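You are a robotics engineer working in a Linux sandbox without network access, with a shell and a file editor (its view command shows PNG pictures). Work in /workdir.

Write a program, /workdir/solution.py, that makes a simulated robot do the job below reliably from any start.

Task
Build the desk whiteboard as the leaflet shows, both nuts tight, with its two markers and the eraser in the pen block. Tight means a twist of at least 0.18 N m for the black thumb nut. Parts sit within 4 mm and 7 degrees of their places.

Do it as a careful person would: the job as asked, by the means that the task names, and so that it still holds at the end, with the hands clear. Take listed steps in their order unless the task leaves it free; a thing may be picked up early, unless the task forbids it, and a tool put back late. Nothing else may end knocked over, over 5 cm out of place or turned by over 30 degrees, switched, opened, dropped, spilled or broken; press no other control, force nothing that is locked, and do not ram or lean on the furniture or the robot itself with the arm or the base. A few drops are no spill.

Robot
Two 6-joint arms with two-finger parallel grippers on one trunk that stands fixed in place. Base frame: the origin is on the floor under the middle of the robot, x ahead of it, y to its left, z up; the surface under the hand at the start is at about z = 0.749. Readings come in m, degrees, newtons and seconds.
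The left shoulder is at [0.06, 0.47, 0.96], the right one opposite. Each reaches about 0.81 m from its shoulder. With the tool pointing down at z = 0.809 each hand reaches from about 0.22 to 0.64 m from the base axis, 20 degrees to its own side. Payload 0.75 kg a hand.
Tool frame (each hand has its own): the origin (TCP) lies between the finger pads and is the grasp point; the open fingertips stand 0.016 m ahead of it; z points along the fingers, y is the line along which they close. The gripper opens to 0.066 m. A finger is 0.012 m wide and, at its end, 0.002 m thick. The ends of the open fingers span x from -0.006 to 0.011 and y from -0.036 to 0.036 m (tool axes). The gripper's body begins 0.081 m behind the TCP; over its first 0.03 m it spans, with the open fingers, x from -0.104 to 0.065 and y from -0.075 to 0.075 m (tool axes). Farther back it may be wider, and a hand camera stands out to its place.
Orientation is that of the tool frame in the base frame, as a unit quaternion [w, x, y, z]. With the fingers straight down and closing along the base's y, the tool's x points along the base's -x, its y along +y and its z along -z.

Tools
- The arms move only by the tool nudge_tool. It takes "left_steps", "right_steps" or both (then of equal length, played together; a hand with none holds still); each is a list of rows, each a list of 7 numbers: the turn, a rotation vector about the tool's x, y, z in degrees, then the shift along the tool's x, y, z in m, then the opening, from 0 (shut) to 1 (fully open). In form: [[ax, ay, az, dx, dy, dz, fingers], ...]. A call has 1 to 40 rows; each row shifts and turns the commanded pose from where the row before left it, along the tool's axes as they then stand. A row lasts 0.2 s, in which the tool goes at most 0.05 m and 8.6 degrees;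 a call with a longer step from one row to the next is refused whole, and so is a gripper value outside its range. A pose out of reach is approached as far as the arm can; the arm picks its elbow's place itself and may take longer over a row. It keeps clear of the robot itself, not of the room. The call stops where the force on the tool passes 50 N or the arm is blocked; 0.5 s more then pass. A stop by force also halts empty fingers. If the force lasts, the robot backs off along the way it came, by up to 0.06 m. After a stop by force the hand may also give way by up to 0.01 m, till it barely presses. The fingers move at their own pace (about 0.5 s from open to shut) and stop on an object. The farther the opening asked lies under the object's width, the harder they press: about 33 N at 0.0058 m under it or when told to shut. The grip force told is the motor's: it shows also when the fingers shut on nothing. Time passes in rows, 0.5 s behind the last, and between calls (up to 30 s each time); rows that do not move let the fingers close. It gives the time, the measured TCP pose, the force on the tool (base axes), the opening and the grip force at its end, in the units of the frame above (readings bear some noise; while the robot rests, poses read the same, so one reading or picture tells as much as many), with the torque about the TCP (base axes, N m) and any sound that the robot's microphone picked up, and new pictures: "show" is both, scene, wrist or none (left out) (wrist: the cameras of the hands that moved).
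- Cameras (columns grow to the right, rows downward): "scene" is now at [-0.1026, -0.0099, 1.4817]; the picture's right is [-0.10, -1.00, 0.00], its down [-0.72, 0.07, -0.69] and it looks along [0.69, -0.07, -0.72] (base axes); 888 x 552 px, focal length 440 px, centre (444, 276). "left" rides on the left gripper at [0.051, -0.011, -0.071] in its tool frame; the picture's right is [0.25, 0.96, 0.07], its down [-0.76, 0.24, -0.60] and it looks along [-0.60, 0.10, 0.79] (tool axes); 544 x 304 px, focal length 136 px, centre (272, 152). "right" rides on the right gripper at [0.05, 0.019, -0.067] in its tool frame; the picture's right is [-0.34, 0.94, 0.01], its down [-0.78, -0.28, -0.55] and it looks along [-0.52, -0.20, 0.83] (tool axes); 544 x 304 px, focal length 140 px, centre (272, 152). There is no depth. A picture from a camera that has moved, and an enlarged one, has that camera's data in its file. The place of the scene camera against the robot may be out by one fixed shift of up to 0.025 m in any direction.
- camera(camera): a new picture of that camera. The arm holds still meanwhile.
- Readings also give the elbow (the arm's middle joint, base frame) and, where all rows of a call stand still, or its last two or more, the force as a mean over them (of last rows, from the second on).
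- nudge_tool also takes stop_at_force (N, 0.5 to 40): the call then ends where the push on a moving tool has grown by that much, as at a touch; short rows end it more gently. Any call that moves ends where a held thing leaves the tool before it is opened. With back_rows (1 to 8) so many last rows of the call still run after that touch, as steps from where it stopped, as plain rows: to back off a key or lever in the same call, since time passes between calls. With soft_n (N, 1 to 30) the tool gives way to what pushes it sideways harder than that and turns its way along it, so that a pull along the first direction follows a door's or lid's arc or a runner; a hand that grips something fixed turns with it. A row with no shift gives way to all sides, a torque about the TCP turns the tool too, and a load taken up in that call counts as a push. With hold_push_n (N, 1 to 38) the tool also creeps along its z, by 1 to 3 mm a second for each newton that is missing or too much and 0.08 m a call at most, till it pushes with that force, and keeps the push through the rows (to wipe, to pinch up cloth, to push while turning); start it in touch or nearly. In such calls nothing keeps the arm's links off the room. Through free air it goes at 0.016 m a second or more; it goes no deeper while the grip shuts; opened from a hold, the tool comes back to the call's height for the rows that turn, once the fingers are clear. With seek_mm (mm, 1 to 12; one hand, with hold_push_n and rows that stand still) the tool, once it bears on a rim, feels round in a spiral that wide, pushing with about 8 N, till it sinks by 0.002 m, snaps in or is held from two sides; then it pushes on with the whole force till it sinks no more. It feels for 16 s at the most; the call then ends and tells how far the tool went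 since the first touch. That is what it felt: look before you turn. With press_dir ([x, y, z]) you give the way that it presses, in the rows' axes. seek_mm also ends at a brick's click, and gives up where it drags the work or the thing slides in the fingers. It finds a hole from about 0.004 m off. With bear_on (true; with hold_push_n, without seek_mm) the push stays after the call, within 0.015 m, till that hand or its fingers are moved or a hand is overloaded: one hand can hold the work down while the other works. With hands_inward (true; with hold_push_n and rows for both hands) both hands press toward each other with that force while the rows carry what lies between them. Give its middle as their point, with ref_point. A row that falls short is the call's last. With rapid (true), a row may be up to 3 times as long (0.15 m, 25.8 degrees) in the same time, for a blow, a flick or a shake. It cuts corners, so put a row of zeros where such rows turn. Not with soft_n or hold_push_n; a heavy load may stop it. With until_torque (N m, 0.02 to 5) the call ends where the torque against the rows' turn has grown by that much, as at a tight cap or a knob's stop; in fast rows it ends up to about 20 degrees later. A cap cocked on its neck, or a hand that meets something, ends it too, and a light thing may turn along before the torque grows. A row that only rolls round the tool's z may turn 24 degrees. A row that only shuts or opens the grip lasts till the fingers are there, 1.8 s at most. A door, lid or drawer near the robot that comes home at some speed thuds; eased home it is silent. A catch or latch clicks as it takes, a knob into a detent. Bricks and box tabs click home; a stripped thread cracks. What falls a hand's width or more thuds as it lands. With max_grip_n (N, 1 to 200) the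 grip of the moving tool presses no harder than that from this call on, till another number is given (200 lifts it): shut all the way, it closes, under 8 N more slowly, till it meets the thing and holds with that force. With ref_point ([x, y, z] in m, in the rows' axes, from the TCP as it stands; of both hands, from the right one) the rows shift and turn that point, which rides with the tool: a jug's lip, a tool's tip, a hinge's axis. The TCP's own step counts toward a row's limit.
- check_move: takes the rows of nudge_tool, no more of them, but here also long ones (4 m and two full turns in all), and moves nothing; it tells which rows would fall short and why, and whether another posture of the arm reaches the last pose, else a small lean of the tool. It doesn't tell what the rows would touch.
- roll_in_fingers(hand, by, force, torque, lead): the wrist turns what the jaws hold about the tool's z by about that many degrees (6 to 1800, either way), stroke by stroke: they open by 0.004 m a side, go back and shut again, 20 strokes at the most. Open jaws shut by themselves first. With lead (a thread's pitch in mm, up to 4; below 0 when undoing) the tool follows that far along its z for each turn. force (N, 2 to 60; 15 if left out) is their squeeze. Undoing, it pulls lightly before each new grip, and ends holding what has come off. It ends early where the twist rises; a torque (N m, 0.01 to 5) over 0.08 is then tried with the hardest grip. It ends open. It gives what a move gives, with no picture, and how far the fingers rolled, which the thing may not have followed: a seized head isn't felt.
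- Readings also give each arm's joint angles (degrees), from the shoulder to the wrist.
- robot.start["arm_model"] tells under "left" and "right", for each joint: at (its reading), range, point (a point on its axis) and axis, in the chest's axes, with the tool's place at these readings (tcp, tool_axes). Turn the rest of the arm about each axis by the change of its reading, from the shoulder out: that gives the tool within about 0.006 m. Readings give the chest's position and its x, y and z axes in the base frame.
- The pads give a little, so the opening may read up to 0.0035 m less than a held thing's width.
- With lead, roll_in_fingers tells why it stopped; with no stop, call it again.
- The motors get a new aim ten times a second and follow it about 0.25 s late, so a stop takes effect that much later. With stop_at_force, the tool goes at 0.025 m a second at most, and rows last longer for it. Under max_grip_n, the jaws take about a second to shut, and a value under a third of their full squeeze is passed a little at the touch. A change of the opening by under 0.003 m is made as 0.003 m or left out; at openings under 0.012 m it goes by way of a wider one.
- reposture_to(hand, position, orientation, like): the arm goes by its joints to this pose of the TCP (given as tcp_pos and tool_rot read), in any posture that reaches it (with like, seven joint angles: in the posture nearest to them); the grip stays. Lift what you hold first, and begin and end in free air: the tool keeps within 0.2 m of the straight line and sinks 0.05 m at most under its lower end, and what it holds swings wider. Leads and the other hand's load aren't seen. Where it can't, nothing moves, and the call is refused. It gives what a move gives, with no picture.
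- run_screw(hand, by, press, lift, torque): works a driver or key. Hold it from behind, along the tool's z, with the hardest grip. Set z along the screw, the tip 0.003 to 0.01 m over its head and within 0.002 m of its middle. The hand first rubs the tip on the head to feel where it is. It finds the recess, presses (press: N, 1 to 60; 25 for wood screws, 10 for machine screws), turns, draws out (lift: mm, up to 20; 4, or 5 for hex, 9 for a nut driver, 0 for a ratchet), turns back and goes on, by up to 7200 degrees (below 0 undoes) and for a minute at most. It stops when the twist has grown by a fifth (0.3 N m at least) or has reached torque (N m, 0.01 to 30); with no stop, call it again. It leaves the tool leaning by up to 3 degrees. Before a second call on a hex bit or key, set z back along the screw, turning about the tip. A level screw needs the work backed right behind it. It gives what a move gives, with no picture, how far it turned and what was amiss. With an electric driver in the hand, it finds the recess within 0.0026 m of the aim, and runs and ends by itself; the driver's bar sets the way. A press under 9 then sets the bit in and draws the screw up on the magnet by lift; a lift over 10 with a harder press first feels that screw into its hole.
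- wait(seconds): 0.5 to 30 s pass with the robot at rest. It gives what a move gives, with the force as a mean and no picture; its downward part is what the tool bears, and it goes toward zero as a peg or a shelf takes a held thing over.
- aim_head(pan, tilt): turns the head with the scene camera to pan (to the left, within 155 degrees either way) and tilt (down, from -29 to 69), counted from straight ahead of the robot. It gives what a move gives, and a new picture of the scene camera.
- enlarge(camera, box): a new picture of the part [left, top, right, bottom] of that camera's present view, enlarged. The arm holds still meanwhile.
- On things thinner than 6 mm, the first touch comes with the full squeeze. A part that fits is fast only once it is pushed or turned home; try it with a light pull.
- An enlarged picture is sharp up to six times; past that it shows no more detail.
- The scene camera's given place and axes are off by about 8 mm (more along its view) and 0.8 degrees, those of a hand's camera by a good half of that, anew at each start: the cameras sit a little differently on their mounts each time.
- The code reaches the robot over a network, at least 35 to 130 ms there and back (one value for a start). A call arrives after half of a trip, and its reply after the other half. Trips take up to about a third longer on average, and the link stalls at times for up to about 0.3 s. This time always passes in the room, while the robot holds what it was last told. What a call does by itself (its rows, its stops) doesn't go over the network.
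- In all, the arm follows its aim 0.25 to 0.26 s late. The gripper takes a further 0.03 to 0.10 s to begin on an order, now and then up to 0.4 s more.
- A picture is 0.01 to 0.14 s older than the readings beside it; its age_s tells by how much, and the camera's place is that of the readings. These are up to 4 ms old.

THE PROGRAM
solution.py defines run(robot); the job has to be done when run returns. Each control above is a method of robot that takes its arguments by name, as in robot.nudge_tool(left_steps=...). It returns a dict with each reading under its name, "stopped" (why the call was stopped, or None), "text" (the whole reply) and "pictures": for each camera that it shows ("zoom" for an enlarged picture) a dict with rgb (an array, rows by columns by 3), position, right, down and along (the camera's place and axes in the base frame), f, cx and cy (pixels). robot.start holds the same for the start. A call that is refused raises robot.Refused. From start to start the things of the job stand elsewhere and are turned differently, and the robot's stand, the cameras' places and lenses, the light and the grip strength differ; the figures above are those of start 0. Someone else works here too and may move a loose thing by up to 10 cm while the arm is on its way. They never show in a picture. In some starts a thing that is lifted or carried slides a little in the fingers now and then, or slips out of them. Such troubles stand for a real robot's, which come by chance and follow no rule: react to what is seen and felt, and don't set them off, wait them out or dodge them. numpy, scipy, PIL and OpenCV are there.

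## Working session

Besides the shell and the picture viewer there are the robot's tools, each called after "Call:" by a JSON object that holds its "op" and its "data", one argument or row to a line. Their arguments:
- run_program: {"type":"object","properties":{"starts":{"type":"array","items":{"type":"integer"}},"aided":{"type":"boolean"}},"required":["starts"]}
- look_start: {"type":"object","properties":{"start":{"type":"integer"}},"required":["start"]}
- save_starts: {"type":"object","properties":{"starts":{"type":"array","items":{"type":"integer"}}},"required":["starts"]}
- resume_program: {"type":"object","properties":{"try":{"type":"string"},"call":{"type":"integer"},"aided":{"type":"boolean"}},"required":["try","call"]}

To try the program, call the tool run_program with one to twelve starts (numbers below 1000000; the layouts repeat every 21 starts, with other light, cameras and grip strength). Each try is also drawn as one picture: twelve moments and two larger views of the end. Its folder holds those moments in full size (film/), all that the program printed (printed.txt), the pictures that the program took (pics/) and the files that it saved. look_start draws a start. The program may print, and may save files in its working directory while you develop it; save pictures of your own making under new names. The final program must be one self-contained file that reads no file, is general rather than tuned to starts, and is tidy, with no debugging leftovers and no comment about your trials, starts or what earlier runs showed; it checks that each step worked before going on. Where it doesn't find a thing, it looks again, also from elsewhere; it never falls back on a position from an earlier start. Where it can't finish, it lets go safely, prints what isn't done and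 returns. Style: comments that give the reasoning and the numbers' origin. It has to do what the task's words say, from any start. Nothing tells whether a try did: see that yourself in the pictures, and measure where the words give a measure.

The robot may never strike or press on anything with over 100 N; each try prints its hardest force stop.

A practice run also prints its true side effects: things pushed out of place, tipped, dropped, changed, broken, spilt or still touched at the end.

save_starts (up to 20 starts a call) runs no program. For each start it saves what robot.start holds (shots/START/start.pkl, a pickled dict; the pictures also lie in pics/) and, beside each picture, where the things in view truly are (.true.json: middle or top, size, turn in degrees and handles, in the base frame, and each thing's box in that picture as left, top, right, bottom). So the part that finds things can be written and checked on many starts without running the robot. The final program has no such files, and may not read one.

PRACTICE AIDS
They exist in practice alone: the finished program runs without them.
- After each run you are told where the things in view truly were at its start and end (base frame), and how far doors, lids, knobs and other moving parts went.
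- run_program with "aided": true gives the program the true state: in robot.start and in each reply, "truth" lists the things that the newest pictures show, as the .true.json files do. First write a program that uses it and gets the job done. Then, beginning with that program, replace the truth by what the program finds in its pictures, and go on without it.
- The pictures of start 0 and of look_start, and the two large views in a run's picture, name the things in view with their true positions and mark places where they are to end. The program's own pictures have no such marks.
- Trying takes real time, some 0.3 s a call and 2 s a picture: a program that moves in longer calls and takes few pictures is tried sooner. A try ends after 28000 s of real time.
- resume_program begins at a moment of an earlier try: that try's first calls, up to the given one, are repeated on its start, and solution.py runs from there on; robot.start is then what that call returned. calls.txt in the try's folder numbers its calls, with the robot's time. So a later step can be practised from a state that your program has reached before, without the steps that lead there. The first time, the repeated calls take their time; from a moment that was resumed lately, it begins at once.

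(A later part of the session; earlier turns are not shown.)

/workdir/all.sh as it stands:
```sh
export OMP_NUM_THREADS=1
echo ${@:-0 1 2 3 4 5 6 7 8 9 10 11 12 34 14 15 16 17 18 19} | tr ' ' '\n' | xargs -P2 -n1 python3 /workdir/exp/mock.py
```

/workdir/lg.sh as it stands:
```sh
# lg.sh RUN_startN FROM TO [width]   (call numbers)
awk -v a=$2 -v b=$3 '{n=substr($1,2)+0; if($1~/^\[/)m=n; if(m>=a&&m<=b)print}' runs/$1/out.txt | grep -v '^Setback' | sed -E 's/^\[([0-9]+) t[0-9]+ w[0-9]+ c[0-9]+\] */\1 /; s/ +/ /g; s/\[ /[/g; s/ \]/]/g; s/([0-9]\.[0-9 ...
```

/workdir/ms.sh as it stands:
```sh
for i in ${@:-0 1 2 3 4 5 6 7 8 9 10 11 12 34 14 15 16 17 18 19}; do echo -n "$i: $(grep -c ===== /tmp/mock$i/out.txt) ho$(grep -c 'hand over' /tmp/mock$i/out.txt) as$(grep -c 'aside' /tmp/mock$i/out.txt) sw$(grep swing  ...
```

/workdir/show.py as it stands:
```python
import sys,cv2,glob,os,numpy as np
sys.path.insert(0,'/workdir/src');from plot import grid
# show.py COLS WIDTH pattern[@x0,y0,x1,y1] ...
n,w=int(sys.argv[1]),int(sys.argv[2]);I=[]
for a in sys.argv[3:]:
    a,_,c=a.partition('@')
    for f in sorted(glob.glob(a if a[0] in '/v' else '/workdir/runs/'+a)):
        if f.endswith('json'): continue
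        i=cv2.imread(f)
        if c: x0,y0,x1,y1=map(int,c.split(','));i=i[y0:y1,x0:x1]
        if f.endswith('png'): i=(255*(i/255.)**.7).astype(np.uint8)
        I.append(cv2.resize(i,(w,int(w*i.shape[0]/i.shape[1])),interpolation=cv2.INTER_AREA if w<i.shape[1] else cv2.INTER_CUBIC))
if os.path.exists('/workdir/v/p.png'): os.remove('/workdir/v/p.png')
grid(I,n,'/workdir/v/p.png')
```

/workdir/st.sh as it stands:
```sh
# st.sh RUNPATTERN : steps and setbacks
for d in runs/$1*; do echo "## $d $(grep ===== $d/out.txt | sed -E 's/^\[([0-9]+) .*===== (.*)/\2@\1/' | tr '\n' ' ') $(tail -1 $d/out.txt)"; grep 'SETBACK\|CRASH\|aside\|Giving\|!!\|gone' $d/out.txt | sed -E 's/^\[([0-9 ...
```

```bash
cd /workdir && cat exp/mockx.py; cat src/g_finding.py | sed -n 225,424p
```

```text
# perception stand-ins for the kinematic mock
def first_look(cell):
    cheat(cell,TR);cell.board.found=True
    have=[p.name for p in cell.parts]
    for t in TR:
        if t['name'] in KIND and t['tilt']>=2:
            k=KIND[t['name']];p=Part(k,globals()[k+'_shape'],cell.scale,cell.board);p.T=true_pose(t)@pose(R=ry(t['tilt']*DEG) if t['tilt']>15 else np.eye(3));p.T=shifted(p.T,np.array(t['centre'])*1e3-p.middle);p.found=True;cell.parts.append(p)
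            for nm,L,fo,sw in pickle.load(open('/workdir/data/scene%d.pkl'%(n%21),'rb')):
                if nm==k and fo and norm(L[:3,3]-p.local[:3,3])<40 and abs(math.acos(min(1,L[2,2]))/DEG-t['tilt'])<6: m=p.middle;p.local=L;p.T=shifted(p.T,m-p.middle)
    if os.environ.get('DUMP'): _dump(cell.robot,cell,'/workdir/data/cell%d.pkl'%(n%21));os._exit(0)
look_again=lambda c:None
Cell.follow_foot=lambda c,p=None:None
panorama=lambda c:None
look_over=lambda c,p:None
def inspect(cell,part): look_at(cell,corners(part),part)
Logged.fitlog=lambda s,tag,fit,pics,text='',big=0:0
Cell.tour=lambda c,a:None
Calibration.solve=lambda s:None
Calibration.doubt=lambda s,a:spread(.5,.1)
def _survey(self,priors,views,mishap=None):
    self.read_arms()
    class F:
        least_support=lambda *a:.7;support=lambda *a:(.7,100)
    return F()
Cell.survey=_survey
_rep=Mock.rep
def rep(s,**k):
    r=_rep(s,**k)
    for h in s.A: r[h+'_ft_torque']=[0,0,.4*(s.g[h]<.027)]
    return r
Mock.rep=rep
_bs=best_swing
def best_swing(cell,nut,width):
    r=_bs(cell,nut,width);WIDTH[r[0].name]=26*cell.scale;return r
    part.found = False
    known, eye = cell.occluders(), picture.camera.T[:3, 3]
    best = 0, 0, part.T, True
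    for fallen, leaning, guesses in Clues(cell, picture, known).candidates(cell, part, area):
        guesses = [T for guess in guesses for T in lookalikes(part, guess)]
        best_pose(part, guesses, [picture], known, lambda p: lying_doubt(p, 1.5, leaning))
        merit, fit = best_pose(part, lookalikes(part, part.T), [picture], known, lambda p: lying_doubt(p, 2.5, leaning), 8)
        come_to_rest(cell, part, eye)
        merit *= 1 - 0.2 * leaning       # the freedom to lean would improve any fit a little
        best = max(best, (merit, fit.least_support(part), part.T, bool(leaning)), key=lambda found: found[0])
        if fit.support()[0] > 0.72 and merit > 6:
            break
    merit, support, part.T, part.sways = best
    part.found = merit > (8 if part.recipe is post_shape else 2.2) and support > 0.42
    cell.robot.say("  search", part.name, "m %.1f s %.2f" % (merit, support), part.found, "lean" * part.sways, np.rint(apply(inverse(cell.board.T), part.middle) / cell.scale), "up", part.T[:3, 2])  #DEV
    globals()["LAST"] = best  #DEV
    return part.found


def colour_share(cell, part, T, picture):
    """How much of the part, if it had this pose, would show in its colour."""
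    hull, limits = core(part), np.array(COLOURS[part.name])
    points = apply(T, hull[:3] + hull[3:] * RANDOM.uniform(-0.75, 0.75, (300, 3)))
    seen = picture.shows(points) & unhidden(picture.camera.T[:3, 3], points, [b for b in cell.things() if b is not part])
    found = tones(picture.sample(picture.project(points)[0])) - picture.camera.cast
    return (((found > limits[::2] - 0.02) & (found < limits[1::2] + 0.02)).all(1) & seen).sum() / max(seen.sum(), 1)


def evident(cell, part, fit):
    """Whether a fit has found the part itself: print, grain and shadows have edges as well, but not its colour."""
    cell.robot.say("    evident %.2f %.2f colour %.2f" % (fit.support(part)[0], fit.least_support(part), colour_share(cell, part, part.T, fit.probes[0].picture) if fit.probes else -1))  #DEV
    return (fit.support(part)[0] > (0.52 if fit.least_support(part) > 0.45 else 0.72)
            and (part.recipe is post_shape or colour_share(cell, part, part.T, fit.probes[0].picture) > 0.5))


def area_about(cell, part, by):
    x, y, _ = apply(inverse(cell.board.T), part.middle) / cell.scale
    return x - by, x + by, y - by, y + by


def find_board(cell):
    """The foot is the one dark oblong on the desk; the board's own edges then place the scene camera against it."""
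    picture, told = cell.snap(cell.eye), cell.eye.T
    grid = np.moveaxis(np.mgrid[200:900:4, -560:560:4, 775:776], 0, -1)[:, :, 0]
    shade = tones(picture.sample(picture.project(grid)[0]))[..., 2]
    yaws, contrast = np.arange(-30, 31, 2) * DEG, []
    for yaw in yaws:
        xy = np.moveaxis(np.mgrid[-180:181:4, -180:181:4], 0, -1) @ rz(yaw)[:2, :2]
        out = np.concatenate([xy, -xy], -1) - (66, 146, 66, 146)
        masks = [out.max(-1) < -6] + [(out[..., k] > 0) & (out.max(-1) < 18) for k in range(4)]
        inside, *rims = (cv2.filter2D(shade, -1, mask / mask.sum()) for mask in masks)
        contrast.append((np.min(rims, axis=0) + np.mean(rims, axis=0) / 2 - 1.5 * inside) * picture.shows(grid, 60))
    contrast, fixtures = np.array(contrast), [cell.foot, cell.board]
    for _ in range(4):
        k, i, j = best_of(-contrast)
        contrast[:, max(i - 8, 0):i + 8, max(j - 8, 0):j + 8] = 0
        cell.board.T = pose((*grid[i, j, :2], 749 + BOARD), rz(yaws[k]))
        cell.eye.T = told
        for seen, share in (([cell.foot], 1), ([cell.foot], 0.5), (fixtures, 0.4), (fixtures, 0.2)):
            # Turning the camera about the foot keeps the foot, which is placed already, where it is in the picture.
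            doubt = doubt_about(cell.eye, cell.foot.T, spread(7, [1.5, 1.5, 3.5])) + depth_doubt(cell.foot, cell.eye, 35)
            fit = Fit([picture], seen, fixtures, {cell.eye: share ** 2 * doubt}, tries=30, spacing=4)
        cell.robot.say("  board", grid[i, j], fit.support())  #DEV
        if fit.support()[0] > 0.5:
            cell.board.found = True
            return
    raise Setback("the framing board with the foot is not to be seen")


def panorama(cell):
    """The whole desk, put together from six enlarged pictures."""
    lens = cell.eye.lens
    wide, high = (lens.size // 3).tolist()
    top = int(np.clip(lens.project(cell.spot(-40, 0, 20))[0][1] - high, 0, high))
    tiles = [[cell.robot.enlarge(camera="scene", box=[u, v, u + wide, v + high])["pictures"]["zoom"]
              for u in (0, wide, 2 * wide)] for v in (top, top + high)]
    return Picture({**tiles[0][0], "rgb": np.vstack([np.hstack([t["rgb"] for t in row]) for row in tiles])}, cell.eye)


def look_over(cell, picture):
    """See that the loose parts still lie where they did, and look for those that don't."""
    loose, known = [p for p in cell.parts if p.parent is cell.board], cell.occluders()
    for part in loose:
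        if part.found:
            before = part.local
            fit = Fit([picture], [part], known, {part: lying_doubt(part, 0.6)}, tries=3, rounds=2, spacing=5)
            part.local = before
            if fit.least_support(part) < 0.36 and fit.support()[1] > 15:
                part.lose()
                cell.robot.say("  gone", part.name, "%.2f %d" % fit.support(), "%.2f" % fit.least_support(part))  #DEV
    for part in loose:
        if not part.found:
            # Posts mirror the desk and have no colour of their own: far from their last place, much passes for one.
            last = part.local
            search(cell, part, picture, area_about(cell, part, 190) if part.recipe is post_shape else DESK)
            if not part.found or any(norm(part.middle - spot) < 12 for spot in part.mirages):
                part.found, part.local = False, last


def look_again(cell):
    picture = panorama(cell)
    cell.follow_board(picture)
    cell.follow_foot(picture)
    look_over(cell, picture)


def first_look(cell):
    find_board(cell)
    picture, fixtures = panorama(cell), cell.things()
    Fit([picture], fixtures, fixtures, {cell.eye: doubt_about(cell.eye, cell.foot.T, spread(2, 0.5))}, spacing=6)
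    cell.parts = [Part(name, recipe, cell.scale, cell.board) for name, recipe in KIT]
    for part in cell.parts:
        part.T = pose(cell.spot(0, 350, 0))       # the search for the posts begins round their holders
    for _ in range(2):
        look_over(cell, picture)
    for part in cell.parts:
        if part.recipe is post_shape and not part.found:
            part.haunts = [pose(cell.spot(x, 350, 0)) for x in (40, -40)]
    cell.robot.fitlog("first", Fit([picture], cell.things(), cell.things(), {}, tries=1), [picture], big=True)  #DEV


def look_at(cell, points, part=None):
    """Bring a hand's camera close to these points, on another side than the scene camera and out of its way."""
    middle, eye, options = points.mean(0), cell.eye.T[:3, 3], []
    rays = (points[:8, None] + unit(eye - points[:8])[:, None] * np.arange(50, 500, 50)[:, None]).reshape(-1, 3)
    rays, others = placed(np.eye(4), np.hstack([rays, 0 * rays + 15])), [b for b in cell.resting() if b is not part]
    for arm in cell.arms:
        q = cell.viewpoints(arm, middle, (110, 210), 32, 1200)
        q = q[np.argsort(np.abs(q - arm.planned).max(1))[:30]]
        places = (forward(arm.base, q) @ arm.camera.local)[:, :3, 3]
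        for posture, place, room in zip(q, places, clearance(arm_boxes(arm.base, q, OPEN), rays)):
            cost = (4 * (1 - unhidden(place, points, others).mean()) + 1.5 * (room < 0) + norm(place - middle) / 100
                    + 2 * (unit(place - middle) @ unit(eye - middle)) ** 2 + 0.5 * np.abs(posture - arm.planned).max())
            options.append((cost + max(38 - posture[2] / DEG, 0) / 10, arm, posture))
    if not options:
        raise Setback("no hand's camera gets near enough")
    _, arm, posture = min(options, key=lambda option: option[0])
    cell.park(cell.other(arm))
    arm.opening = OPEN
    cell.go(arm, posture)
    cell.robot.tag = "look"  #DEV
    cell.survey({}, [(arm.camera, None)])
    return arm


def inspect(cell, part):
    """Measure a loose part from two sides, which also shows the way round that it lies."""
    arm = look_at(cell, corners(part), part)
    views = [(cell.eye, around(corners(part), 10)), (arm.camera, around(corners(part), 22), 3)]
    size = part.shape.high - part.shape.low
    if part.recipe in (post_shape, rail_shape):
        ends = apply(part.T, part.shape.middle + np.outer(SIDES, (size / 2 - 15) * (size == size.max())))
        end = ends[0] if part.recipe is post_shape else min(ends, key=lambda end: norm(end - arm.camera.T[:3, 3]))
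        views.append((arm.camera, around(end, 25), 4))
    pictures, others = cell.still_pictures(views), cell.occluders()

    def fitted(guesses):
        fit = best_pose(part, guesses, pictures, others, lambda p: lying_doubt(p, 2) + depth_doubt(p, cell.eye, 5), 8)[1]
        cell.robot.fitlog("inspect " + part.name, fit, pictures, "%s least %.3f hand %.3f %s" % ([int(m[0]) for m in MERITS[-1]], fit.least_support(part), fit.support(part, arm.camera)[0], tw(before, part.T)))  #DEV
        return min(fit.least_support(part), fit.support(part, arm.camera)[0])

    before, leaning = part.T, part.sways
    support = fitted(lookalikes(part, before))
    if leaning or support < 0.55:
        guesses, area = [part.T], area_about(cell, part, 40)
        for picture in pictures[:2]:
            if search(cell, part, picture, area):
                guesses += lookalikes(part, part.T)
        support = fitted(guesses)
    if support < 0.44:
        part.T = before
        part.mirages.append(part.middle)
        part.lose()
        raise Setback(f"the {part.name} is not where it was seen")
    part.found, part.haunts = True, []


def seek(cell, part, views):
    """Look for a part with the hands' cameras, first where the scene camera can't see."""
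    spots = cell.spot(*np.mgrid[DESK[0] + 50:DESK[1] - 30:20, DESK[2] + 40:DESK[3] - 30:20, 8:9].reshape(3, -1))
    spots = spots[clearance(placed(poses(spots, np.tile(STANDING, (len(spots), 1, 1))), np.zeros((1, 6))),
                            cell.obstacles()) > 5]
    worth = 1.0 + 30 * ~unhidden(cell.eye.T[:3, 3], spots, cell.resting() + [cell.DECK])
    for spot in part.mirages:
        worth += 200 * (np.linalg.norm((spots - spot)[:, :2], axis=1) < 40)
    close = np.linalg.norm(spots[:, None] - spots, axis=2) < 70
    for _ in range(views):
        near = close[np.argmax(close @ worth)]
        targets = spots[RANDOM.choice(len(spots), 16, p=near * worth / (near @ worth))]
        worth[near] *= 0.3
        try:
            arm = look_at(cell, targets)
        except Setback:
            continue
        picture = cell.snap(arm.camera, around(targets, np.ptp(part.shape.corners, axis=0).max() / 2), 3)
        if search(cell, part, picture, DESK):
            break
        worth[picture.shows(spots, 25) & unhidden(arm.camera.T[:3, 3], spots, cell.occluders())] *= 0.01
    for arm in cell.arms:
        cell.park(arm)
```

```bash
cd /workdir && echo "evident=lambda *a:True" >> exp/mockx.py && time sh all.sh >/dev/null 2>&1; sh ms.sh
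```

```text
0: 14 ho5 as0 sw 96/30 136/0 c35] | 1: 14 ho9 as0 sw 88/45 104/45 c50] | 2: 14 ho6 as1 sw 96/30 128/30 c44] | 3: 14 ho6 as1 sw 128/30 104/30 c33] | 4: 14 ho3 as0 sw 136/0 96/45 c25] | 5: 14 ho9 as0 sw 104/45 104/30 c49] | 6: 14 ho6 as0 sw 136/15 72/45 c34] | 7: 14 ho9 as1 sw 80/30 80/45 c52] | 8: 14 ho4 as1 sw 104/30 136/0 c43] | 9: 14 ho7 as1 sw 96/30 136/30 c41] | 10: 14 ho6 as0 sw 104/30 120/30 c34] | 11: 14 ho8 as1 sw 96/30 104/30 c35] | 12: 14 ho6 as0 sw 112/30 136/15 c38] | 34: 14 ho8 as1 sw 104/45 112/45 c33] | 14: 14 ho10 as1 sw 80/45 96/30 c101] | 15: 14 ho7 as0 sw 128/30 80/45 c38] | 16: 14 ho5 as1 sw 136/0 80/45 c36] | 17: 14 ho7 as1 sw 72/45 136/30 c88] | 18: 14 ho7 as1 sw 128/30 120/30 c44] | 19: 14 ho8 as1 sw 32/90 120/30 c80] | 
real	8m14.744s
user	14m18.046s
sys	1m14.873s
```

Call:
{"op": "run_program", "data": {
  "starts": [90,101]
}}

```text
start 90: the program ran to its end; ended at 1722 s after 1179 calls; force stops 0; side effects: none; picture: runs/031_start90/film.png
truly, at the start (base frame, m): grooved post middle [0.534, 0.447, 0.858], turned -171.0 degrees; grooved post middle [0.455, 0.441, 0.858], turned 91.0 degrees; cross rail middle [0.435, 0.386, 0.767], turned 7.0 degrees; cork strip middle [0.488, -0.17, 0.767], turned -175.0 degrees; cross rail middle [0.458, 0.325, 0.767], turned -170.0 degrees; white panel middle [0.494, -0.234, 0.802], turned -175.0 degrees; top bar middle [0.444, 0.286, 0.766], turned -173.0 degrees; yellow sign middle [0.644, -0.175, 0.756], turned -52.0 degrees; pen block middle [0.35, 0.129, 0.764], turned 89.0 degrees; slim blue marker middle [0.312, 0.428, 0.809], turned 120.0 degrees; slim red marker middle [0.376, 0.434, 0.809], turned 161.0 degrees; green eraser middle [0.519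, -0.107, 0.766], turned 46.0 degrees; black thumb nut middle [0.35, 0.0, 0.758], turned -67.0 degrees; black thumb nut middle [0.441, -0.011, 0.758], turned 53.0 degrees; framing board middle [0.465, 0.095, 0.76], turned -85.0 degrees; memo board foot middle [0.524, 0.1, 0.771], turned -85.0 degrees
truly, at the end (base frame, m): grooved post middle [0.521, 0.01, 0.874], turned -126.0 degrees; grooved post middle [0.662, 0.2, 0.871], turned 52.0 degrees; cross rail middle [0.589, 0.106, 0.798], turned 54.0 degrees; cork strip middle [0.59, 0.105, 0.822], turned -126.0 degrees; cross rail middle [0.59, 0.105, 0.846], turned -126.0 degrees; white panel middle [0.593, 0.105, 0.904], turned -127.0 degrees; top bar middle [0.594, 0.104, 0.963], turned 54.0 degrees; yellow sign middle [0.595, 0.105, 0.977], turned 54.0 degrees; pen block middle [0.35, 0.129, 0.764], turned 89.0 degrees; slim blue marker middle [0.312, 0.428, 0.809], turned 120.0 degrees; slim red marker middle [0.376, 0.434, 0.809], turned 161.0 degrees; green eraser middle [0.519, -0.107, 0.766], turned 46.0 degrees; black thumb nut middle [0.667, 0.202, 0.975], turned 176.0 degrees; black thumb nut middle [0.523, 0.006, 0.981], turned 135.0 degrees; framing board middle [0.465, 0.095, 0.76], turned -85.0 degrees; memo board foot middle [0.56, 0.127, 0.771], turned -126.0 degrees

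start 101: the program ran to its end; ended at 911 s after 629 calls; force stops 1, the hardest at 50 N; side effects: mb cork is still touched; picture: runs/031_start101/film.png
truly, at the start (base frame, m): grooved post middle [0.575, 0.244, 0.854], turned 180.0 degrees; grooved post middle [0.499, 0.244, 0.854], turned -2.0 degrees; cross rail middle [0.464, 0.177, 0.767], turned -4.0 degrees; cork strip middle [0.461, -0.336, 0.767], turned 166.0 degrees; cross rail middle [0.48, 0.141, 0.767], turned 180.0 degrees; white panel middle [0.48, -0.402, 0.8], turned 180.0 degrees; top bar middle [0.46, 0.08, 0.766], turned -176.0 degrees; yellow sign middle [0.45, -0.282, 0.768], turned 160.0 degrees; pen block middle [0.394, -0.049, 0.764], turned -91.0 degrees; slim blue marker middle [0.362, 0.245, 0.807], turned -10.0 degrees; slim red marker middle [0.424, 0.245, 0.807], turned -80.0 degrees; green eraser middle [0.619, -0.37, 0.766], turned 82.0 degrees; black thumb nut middle [0.641, -0.209, 0.753], turned -59.0 degrees; framing board middle [0.48, -0.086, 0.76], turned -90.0 degrees; memo board foot middle [0.537, -0.086, 0.771], turned -90.0 degrees
truly, at the end (base frame, m): grooved post middle [0.596, -0.14, 0.869], turned -59.0 degrees; grooved post middle [0.478, 0.054, 0.869], turned 122.0 degrees; cross rail middle [0.537, -0.044, 0.797], turned 121.0 degrees; cork strip middle [0.398, 0.056, 1.059], turned -175.0 degrees; cross rail middle [0.48, 0.143, 0.767], turned -178.0 degrees; white panel middle [0.48, -0.402, 0.8], turned 180.0 degrees; top bar middle [0.456, 0.102, 0.766], turned -167.0 degrees; yellow sign middle [0.45, -0.282, 0.768], turned 160.0 degrees; pen block middle [0.378, -0.059, 0.764], turned -74.0 degrees; slim blue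 marker middle [0.362, 0.245, 0.807], turned -10.0 degrees; slim red marker middle [0.424, 0.245, 0.807], turned -80.0 degrees; green eraser middle [0.619, -0.37, 0.766], turned 82.0 degrees; black thumb nut middle [0.538, -0.436, 0.758], turned 79.0 degrees; black thumb nut middle [0.413, -0.188, 0.758], turned -37.0 degrees; memo board foot middle [0.509, -0.06, 0.771], turned -59.0 degrees; framing board middle [0.48, -0.086, 0.76], turned -90.0 degrees
truly, parts that move: plus key slides from 0 (shut) to 2 (open) mm: -0 at the start, -0 to -0 on the way, -0 at the end; minus key slides from 0 (shut) to 2 (open) mm: -0 at the start, -0 to -0 on the way, -0 at the end; equals key slides from 0 (shut) to 2 (open) mm: -0 at the start, -0 to -0 on the way, -0 at the end; divide key slides from 0 (shut) to 2 (open) mm: -0 at the start, -0 to -0 on the way, -0 at the end; times key slides from 0 (shut) to 2 (open) mm: -0 at the start, -0 to -0 on the way, -0 at the end
```

```bash
cd /workdir && sh st.sh 031 200 20; cat exp/brief.py | head -30
```

```text
## runs/031_start101 left post@152 right post@210 lower rail@289 cork@405  [629 t910 w1489 c99] END
111 aside nut 11.4 [   0.45    0.22    0.87 -128.1  -107.84    6.5 ]
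485 !! nudge_tool ['stopped in row 5 (left hand): the held thing left the tool; the commanded pose is now the measured one']
485 SETBACK the left arm was stopped: stopped in row 5 (left hand): the held thing left the tool; the commanded pose is now the measured one send < follow < slide < lower < insert < bring < build_in
490 !! nudge_tool ['stops so far: 1, the hardest at 50 N', 'stopped in row 19 (left hand): the force on the tool passed its limit at 50 N (the readings are from after the stop); the commanded pose is 
490 SETBACK the left arm was stopped: stopped in row 19 (left hand): the force on the tool passed its limit at 50 N (the readings are from after the stop); the commanded pose is now the measured one s
491 !! wait ['stops so far: 1, the hardest at 50 N']
492 !! reposture_to ['stops so far: 1, the hardest at 50 N']
493 !! nudge_tool ['stops so far: 1, the hardest at 50 N']
494 !! nudge_tool ['stops so far: 1, the hardest at 50 N']
494 aside cork 10.0 [  0.     0.     1.   -78.13  -9.2    0.  ]
495 !! nudge_tool ['stops so far: 1, the hardest at 50 N']
496 !! nudge_tool ['stops so far: 1, the hardest at 50 N']
499 !! wait ['stops so far: 1, the hardest at 50 N']
502 !! wait ['stops so far: 1, the hardest at 50 N']
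505 !! wait ['stops so far: 1, the hardest at 50 N']
505 SETBACK the cork is not to be made out in the fingers measure_load < check_grip < hand_over < bring < set_aside < persist
506 !! wait ['stops so far: 1, the hardest at 50 N']
507 !! nudge_tool ['stops so far: 1, the hardest at 50 N']
508 !! nudge_tool ['stops so far: 1, the hardest at 50 N']
509 !! nudge_tool ['stops so far: 1, the hardest at 50 N']
## runs/031_start90 left post@80 right post@137 lower rail@197 cork@312 upper rail@400 panel@505 bar@603 sign@670 left nut@803 right nut@921  [1179 t1722 w3082 c124] END
1164 SETBACK the right hand is caught on something go < park < tighten
1167 SETBACK the right hand is caught on something go < park < recover < persist
1169 SETBACK the right hand is caught on something go < park < recover < persist
1171 SETBACK the right hand is caught on something go < park < recover < persist
1173 SETBACK the right hand is caught on something go < park < recover < persist
1175 SETBACK the right hand is caught on something go < park < recover < persist
1177 SETBACK the right hand is caught on something go < park < recover < persist
Giving up, as the right hand is caught on something. Not done: right nut, block, eraser, blue marker, red marker
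# per step near-miss summary
import sys,glob,re,numpy as np
def nums(s): return [float(x) for x in re.findall(r'-?\d+\.?\d*(?:e[-+]?\d+)?',s)]
for d in sorted(glob.glob('runs/'+sys.argv[1]+'*')):
    txt=open(d+'/out.txt').read();print('##',d)
    for blk in txt.split('===== ')[1:]:
        L=blk.split('\n');name=L[0];L=[l for l in L[1:] if l.startswith('[')];t=[nums(l)[1] for l in L]
        if not L: continue
        B=[l.split('] ',1)[1].strip() for l in L]
        f=lambda k:[b for b in B if b.startswith(k)]
        least=[nums(b)[-1] for b in f('slid')+f('moved')];slid=[np.abs(nums(b)[:6]) for b in f('slid')]
        lag=[np.linalg.norm(nums(b.split('err')[1])[:3]) for b in B if re.match(r'(to |wiggle|pressed|open|at |lifted|shut)',b)]
        foot=[nums(b)[3:6] for b in f('foot')]
        print(' %-11s %d %3.0fs'%(name,nums(L[0])[0],t[-1]-t[0]),'ho',len(f('hand over')),'arr',len(f('arrive')),'ent',len(f('entry')),'wig',len(f('wiggle')),'least %.2f'%min(least+[1]),
          'insp',*['%.2f'%min(nums(b.split('least')[1])[:2]) for b in f('fit inspect')][-1:],'slid %.0f/%.0f'%((np.max(slid,0)[:3].max(),np.max(slid,0)[3:].max()) if slid else (0,0)),'lag %.0f'%max(lag+[0]),
          'seat',*['%.1f/%.2f'%(nums(b)[6],nums(b)[8]) for b in f('seated')][:3],'foot',*['%.0f'%x for x in (foot[-1] if foot else [])],'SB %d'%len(f('SETBACK')) if f('SETBACK') else '')
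```

View /workdir/runs/031_start90/film.png

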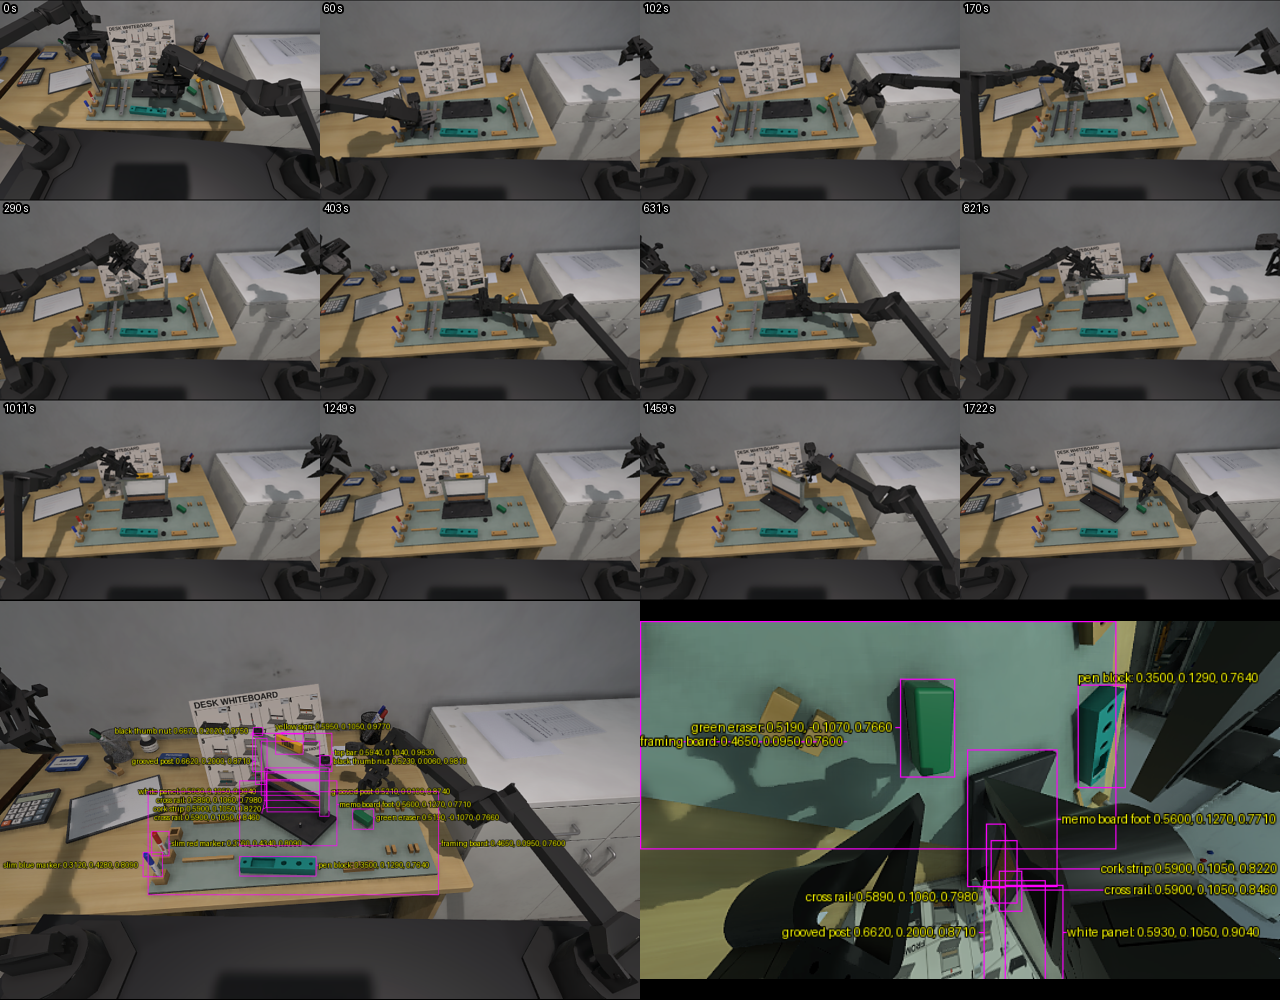

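```bash
cd /workdir && sed -i "s/grep 'SETBACK/grep -v \"!! [a-z_]* \\\\['stops so far[^,]*, the hardest at [0-9]* N'\\\\]\" \$d\/out.txt | grep 'SETBACK/; s/gone' \$d\/out.txt/gone'/" st.sh && sh st.sh 031_start101 200 20 | tail -8; python3 exp/brief.py 031; sh lg.sh 031_start90 950 1020 150
```

```text
547 aside cork 9.1 [   0.      0.      1.      6.71 -179.7     0.  ]
555 SETBACK the cork is not to be made out in the fingers measure_load < check_grip < hand_over < bring < set_aside < persist
582 !! nudge_tool ['stops so far: 3, the hardest at 50 N', 'stopped in row 6 (left hand): the arm was blocked (hand on something outside); the commanded pose is now the measured one']
582 SETBACK the left arm was stopped: stopped in row 6 (left hand): the arm was blocked (hand on something outside); the commanded pose is now the measured one send < follow < arrive < enter < lower <
614 !! nudge_tool ['stops so far: 4, the hardest at 50 N', 'stopped in row 3 (left hand): the arm was blocked (hand on something outside); the commanded pose is now the measured one']
614 SETBACK the left arm was stopped: stopped in row 3 (left hand): the arm was blocked (hand on something outside); the commanded pose is now the measured one send < follow < enter < lower < insert <
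Giving up, as the left arm was stopped: stopped in row 3 (left hand): the arm was blocked (hand on something outside); the commanded pose is now the measured one. Not done: cork, upper rail, panel, ba
618 aside cork 9.2 [  0.     0.     1.   -93.51 -35.98   0.  ]
## runs/031_start101
 left post   158  71s ho 0 arr 3 ent 1 wig 0 least 0.50 insp 0.56 slid 1/1 lag 3 seat -0.1/1.00 foot -0 0 -0 
 right post  216 100s ho 1 arr 3 ent 1 wig 0 least 0.63 insp 0.68 slid 1/1 lag 2 seat -0.6/1.00 foot -0 0 -0 
 lower rail  295 182s ho 1 arr 4 ent 2 wig 7 least 0.57 insp 0.60 slid 1/1 lag 12 seat -1.3/1.00 foot 2 0 1 
 cork        411 338s ho 4 arr 17 ent 2 wig 1 least 0.27 insp 0.65 slid 8/5 lag 4 seat foot -8 5 1 SB 7
## runs/031_start90
 left post   86  60s ho 0 arr 1 ent 1 wig 0 least 0.50 insp 0.62 slid 1/1 lag 3 seat -0.1/1.00 foot -0 -0 -0 
 right post  143  71s ho 0 arr 3 ent 1 wig 0 least 0.65 insp 0.67 slid 1/1 lag 2 seat -0.3/1.00 foot -0 -0 -0 
 lower rail  203 163s ho 1 arr 5 ent 1 wig 6 least 0.52 insp 0.62 slid 1/1 lag 16 seat 0.4/1.00 foot 0 -0 -0 
 cork        318 110s ho 1 arr 1 ent 1 wig 0 least 0.54 insp 0.66 slid 1/1 lag 4 seat -0.4/1.00 foot 0 -0 -0 
 upper rail  406 133s ho 1 arr 4 ent 1 wig 3 least 0.48 insp 0.67 slid 1/1 lag 6 seat -2.0/1.00 foot 0 -0 -0 
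 panel       511 102s ho 1 arr 3 ent 1 wig 0 least 0.65 insp 0.64 slid 1/1 lag 2 seat 0.4/1.00 foot 0 -0 0 
 bar         609  74s ho 0 arr 4 ent 1 wig 0 least 0.77 insp 0.80 slid 1/0 lag 4 seat -0.8/1.00 foot 0 -0 0 
 sign        676 185s ho 1 arr 2 ent 1 wig 0 least 0.52 insp 0.53 slid 1/3 lag 2 seat -1.6/1.00 foot 0 -0 -0 
 left nut    809 232s ho 0 arr 1 ent 1 wig 0 least 0.54 insp 0.67 slid 3/1 lag 2 seat 0.4/1.00 -5.2/1.00 foot 0 -0 0 
 right nut   927 470s ho 0 arr 2 ent 1 wig 1 least 0.61 insp 0.70 slid 1/1 lag 4 seat 0.2/1.00 foot 0 -0 -0 SB 7
952 usual 0.7 42 rare 0.7 42 merit 25.7 25.7 [0.0 0.0 -0.0 -0.0 0.1 -0.0]
952 fit survey held sup 0.7 420 nut 0.7 42 trim[-0.1 -0.1 -0.3 0.0 -0.0 0.0]
952 slid [0.5 -0.1 0.2 0.5 1.1 0.2] least 0.61
952 build right 1.4 end [0. 0.] [48. 42. 42. -23. 58. -147.]
957 usual 0.7 70 rare 0.7 70 merit 114.9 115.5 [-0.0 -0.0 0.0 0.0 -0.0 0.0]
957 fit survey hover sup 0.7 436 nut 0.7 70 post 0.6 70 bar 0.8 194 trim[-0.1 -0.1 -0.0 0.1 -0.1 0.0]
957 slid [-0.1 -0.0 0.2 0.7 -0.4 0.3] least 0.65
957 mates [0. 0. 0. 0.0 0.1 0.0] [0.2 -0.0 0. -0. -0. 0.1]
958 near err [1.3 -0.7 -2.6 -0.2 0.1 -0.3] F [16. 18. 2.] gap 24.2 h 13.3 keys [1.2 -1.0 0.]
962 usual 0.7 71 rare 0.7 71 merit 107.5 108.3 [0.0 0.0 -0.0 -0.2 -0.1 -0.1]
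962 fit survey near sup 0.7 431 nut 0.7 71 post 0.6 57 bar 0.8 182 trim[-0.1 -0.1 0.1 0.1 -0.1 0.0]
962 slid [0.0 0.0 -0.1 -0.0 -0.1 -0.0] least 0.64
962 mates [0. 0. 0. 0.0 0.0 -0.2] [0.0 -0.0 -0. 0. -0. 0.0]
963 arrive [-1.0 0.8 1.3 -0.0 0.0 0.2] bias [-0.0 0.2 -0.3 -0.0 0.2 -0.0]
964 arrive [-0.9 0.2 -0.3 0.2 0.0 0.1] bias [-0. 0.1 -0.1 -0.0 0.1 0.0]
964 entry err [-0.9 0.2 -0.3 0.2 0.0 0.1] F [17. 19. 2.] gap 24.2 h 8.6 keys [-0.9 0.4 -0.]
965 to 0 err [0.5 -0.3 3.8 0.4 -0.1 0.1] F [17. 19. 3.] gap 24.2 h 3.9 keys [0.5 -0.2 0.]
969 crept
973 usual 0.8 71 rare 0.8 71 merit 101.1 101.5 [0. 0.0 -0.0 -0.0 -0. -0.0]
973 fit survey inside sup 0.7 395 nut 0.8 71 post 0.7 59 bar 0.8 140 trim[-0.1 -0.0 0.1 0.1 -0.1 0.0]
973 slid [0.0 0.0 -0.0 -0.0 -0.1 -0.0] least 0.66
973 mates [0. 0. 0. 0.0 0.1 -0.2] [0.2 -0.0 -0. -0. 0. 0.1]
973 inside? err [0.4 -0.5 3.3 0.3 -0.1 0.0] F [16. 18. 2.] gap 24.2 h 3.5 keys [-0.0 -0.2 0.]
974 wiggle err [-1.3 0.6 -1.0 0.3 0.0 -0.4] F [14. 17. 5.] gap 24.2 h -1.0 keys [-1.2 0.7 -0.]
978 usual 0.7 68 rare 0.7 68 merit 93.7 93.8 [0. 0. 0.0 -0.0 0.0 -0.0]
978 fit survey inside sup 0.7 389 nut 0.7 68 post 0.7 58 bar 0.8 127 trim[-0.2 -0.2 0.1 0.1 -0.0 -0.0]
978 slid [-0.0 -0.0 0.0 0.0 0.2 0.0] least 0.63
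978 mates [0. 0. 0. -0.0 -0.3 -0.4] [-0.5 0.0 0. 0. 0. -0.2]
978 inside? err [-1.2 0.6 -1.0 0.2 -0.0 -0.3] F [14. 17. 6.] gap 24.2 h -1.1 keys [-0.0 0.2 -0.]
979 pressed err [-0.4 0.1 1.4 0.3 0.0 -0.0] F [-9. -11. -3.] gap 24.2 h -1.1 keys [-0.4 0.3 -0.]
980 open err [-0.3 -0.5 2.0 0.2 0.0 -0.2] F [1. 2. 1.] gap 33.3
983 foot [-0.2 0. -0.0] [0.4 -0.2 -0.0] 0.8 385
987 fit survey seated sup 0.8 1380 nut 0.7 157 post 0.7 194 bar 0.9 445
987 evident 0.7 0.6 colour 0.98
987 seated [-0.4 0.1 0.1 -0.1 0.5 -0.] h 0.2 sup 0 least 1.00
987 swing right 64 lean 45 [30. 45. 39. 35. 68. -55.]
992 fit survey nut sup 0.7 678 nut 0.7 113 post 0.7 77 bar 0.8 240 trim[-0.5 0.0 0.2 -0.0 -0.0 0.0]
994 turns 9 sq 0 h -0.2 twist 0.0 err [-1.1 1.8 0.9 0.2 0.1 0.4] F [-13. -15. -3.] gap 40.3
996 turns 9 sq 17 h -0.2 twist 0.1 err [-0.2 0.0 -1.0 -0.0 0.0 0.1] F [-14. -17. -0.] gap 24.7
998 turns 5 sq 0 h -0.3 twist 0.0 err [-1.6 2.0 0.1 -0.1 0.0 0.0] F [20. 15. 2.] gap 40.6
1000 turns 5 sq 21 h -0.3 twist 0.0 err [0.1 0.3 0.8 0.1 0.1 -0.0] F [16. 12. 1.] gap 24.2
1002 turns 9 sq 21 h -0.4 twist 0.0 err [0.5 0.0 0.4 0.0 0.0 -0.1] F [-12. -14. -0.] gap 24.2
1004 turns 9 sq 21 h -0.6 twist 0.0 err [-0.2 0.1 -1.9 -0.0 0.3 -0.5] F [-14. -16. -1.] gap 24.2
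1006 turns 9 sq 21 h -0.8 twist 0.0 err [1.2 0.8 0.7 0.2 0.2 -0.2] F [-12. -16. 0.] gap 24.4
1008 turns 9 sq 21 h -1.0 twist 0.0 err [0.8 -0.3 -0.4 0.2 0.3 0.1] F [-14. -15. -0.] gap 24.7
1013 crept
1017 fit survey nut sup 0.7 596 nut 0.7 73 post 0.7 79 bar 0.8 206 trim[-0.7 0.1 0.2 -0. -0.0 0.0]
1019 turns 9 sq 21 h -1.1 twist 0.0 err [0.3 0.6 -2.1 -0.2 0.5 -0.1] F [-15. -16. 0.] gap 24.7
```

```bash
cd /workdir && sh lg.sh 031_start90 1019 1110 150; python3 show.py 3 420 '031_start90/fit/*_nut*' >/dev/null; ls runs/031_start90/fit | grep nut | tail -12
```

```text
1019 turns 9 sq 21 h -1.1 twist 0.0 err [0.3 0.6 -2.1 -0.2 0.5 -0.1] F [-15. -16. 0.] gap 24.7
1021 turns 9 sq 21 h -1.2 twist 0.0 err [0.6 -0.2 0.5 -0.1 0.2 0.0] F [-14. -16. -1.] gap 24.7
1023 turns 9 sq 21 h -1.4 twist 0.0 err [0.5 0.5 -1.5 0.1 0.5 -0.3] F [-14. -17. -1.] gap 24.4
1025 turns 9 sq 21 h -1.6 twist 0.0 err [0.1 0.9 -4.9 -0.2 0.6 -0.2] F [-14. -17. -6.] gap 24.4
1027 turns 9 sq 21 h -1.8 twist 1.2 err [-24.6 25.8 2.3 -1.4 -0.1 5.3] F [-16. -14. -2.] gap 25.2
1029 turns 5 sq 21 h -1.9 twist -0.0 err [-1.7 3.3 0.2 0.2 0.3 0.1] F [19. 16. 1.] gap 0.0
1034 fit survey nut sup 0.2 595 nut 0.2 73 post 0.1 78 bar 0.2 204 trim[-0.7 0.4 -0.0 0.0 -0.1 0.1]
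1036 turns 9 sq 21 h -1.7 twist 0.0 err [-1.0 1.9 1.1 0.3 -0.0 -0.0] F [-13. -16. -4.] gap 0.0
1038 turns 9 sq 21 h -1.8 twist 0.1 err [-0.9 1.5 1.3 0.4 -0.1 -0.3] F [-14. -16. -3.] gap 0.0
1040 turns 5 sq 27 h -2.0 twist 0.0 err [0.4 2.8 -0.7 0.2 0.3 -0.] F [19. 16. 1.] gap 0.5
1042 turns 9 sq 27 h -2.1 twist 0.0 err [-1.8 1.0 0.4 0.3 0.0 -0.2] F [-13. -15. -4.] gap 0.0
1044 turns 9 sq 27 h -2.3 twist 0.0 err [-0.3 1.2 -0.0 0.3 0.1 -0.2] F [-13. -15. -4.] gap 0.8
1046 turns 9 sq 27 h -2.5 twist 0.0 err [-0.6 0.9 0.5 0.3 0.1 -0.2] F [-14. -16. -3.] gap 0.0
1051 crept
1055 fit survey nut sup 0.2 620 nut 0.2 71 post 0.2 75 bar 0.3 208 trim[-1.1 0.7 -0.3 0.1 -0.1 0.0]
1057 turns 9 sq 27 h -0.9 twist 0.0 err [-0.3 0.3 -4.1 0.2 0.6 -1.0] F [-15. -17. -3.] gap 0.0
1059 turns 9 sq 27 h -1.0 twist 0.0 err [-0.1 2.1 -6.4 -0.0 0.9 -1.1] F [-15. -17. -4.] gap 0.8
1061 turns 9 sq 27 h -1.2 twist 0.0 err [-0.2 1.1 -7.5 -0.0 1.1 -1.6] F [-15. -17. -4.] gap 0.0
1063 turns 9 sq 27 h -1.4 twist 0.1 err [1.8 -1.5 -9.8 -0.0 0.9 -2.3] F [-16. -17. -4.] gap 0.0
1065 turns 9 sq 27 h -1.6 twist 0.0 err [0.2 -0.4 -11. -0.1 1.4 -2.2] F [-15. -16. -4.] gap 0.0
1067 turns 9 sq 27 h -1.7 twist 0.0 err [1.5 -1.3 -13.2 0.0 1.5 -2.6] F [-15. -17. -4.] gap 0.0
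1072 fit survey nut sup 0.3 567 nut 0.2 94 post 0.2 73 bar 0.3 198 trim[-1.5 1.0 -1.2 0.1 -0.1 0.1]
1074 turns 9 sq 27 h -1.2 twist 0.0 err [1.4 -1.4 -18.7 -0.5 1.8 -3.2] F [-14. -16. -4.] gap 0.8
1076 turns 9 sq 27 h -1.3 twist 0.0 err [2.9 -2. -20.1 -0.5 2.0 -3.6] F [-16. -17. -4.] gap 0.0
1078 turns 9 sq 27 h -1.5 twist -0.1 err [3.1 -2.8 -22.2 -0.5 2.3 -3.8] F [-7. -7. 0.] gap 0.0
1080 turns 9 sq 27 h -1.7 twist 0.0 err [1.9 -2.4 -23.2 -0.7 2.4 -4.0] F [-16. -18. -4.] gap 0.0
1082 turns 9 sq 27 h -1.9 twist 0.0 err [2.5 -3.0 -24.7 -0.7 2.7 -4.5] F [-15. -17. -4.] gap 0.0
1084 turns 9 sq 27 h -2.0 twist 0.0 err [3.2 -3.1 -27.5 -0.6 2.8 -4.9] F [-15. -17. -4.] gap 0.0
1089 crept
1093 fit survey nut sup 0.3 517 nut 0.2 73 post 0.2 78 bar 0.3 212 trim[-1.8 1.2 -1.4 0.2 -0.1 0.1]
1095 turns 9 sq 27 h -0.8 twist 0.0 err [5.2 -1.4 -23.9 -0.1 2.3 -4.8] F [-16. -18. -4.] gap 0.0
1097 turns 9 sq 27 h -1.0 twist 0.0 err [4.7 0.8 -18.5 -0.1 1.8 -4.1] F [-15. -17. -4.] gap 0.0
1099 turns 9 sq 27 h -1.2 twist 0.0 err [6.6 0.4 -16.5 0.4 1.3 -4.2] F [-15. -18. -3.] gap 0.0
1101 turns 9 sq 27 h -1.3 twist 0.0 err [6.6 0.9 -11.3 0.5 1.0 -3.7] F [-15. -17. -4.] gap 0.0
1103 turns 9 sq 27 h -1.5 twist 0.1 err [6.6 1.4 -9.4 0.6 0.9 -3.5] F [-15. -18. -4.] gap 0.0
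1105 turns 9 sq 27 h -1.7 twist 0.0 err [3.8 3.4 -7.2 1.0 0.6 -3.1] F [-15. -17. -5.] gap 0.0
1110 crept
0880_survey_nut.jpg
0897_survey_nut.jpg
0935_inspect_nut.jpg
0992_survey_nut.jpg
1017_survey_nut.jpg
1034_survey_nut.jpg
1055_survey_nut.jpg
1072_survey_nut.jpg
1093_survey_nut.jpg
1114_survey_nut.jpg
1135_survey_nut.jpg
1156_survey_nut.jpg
```

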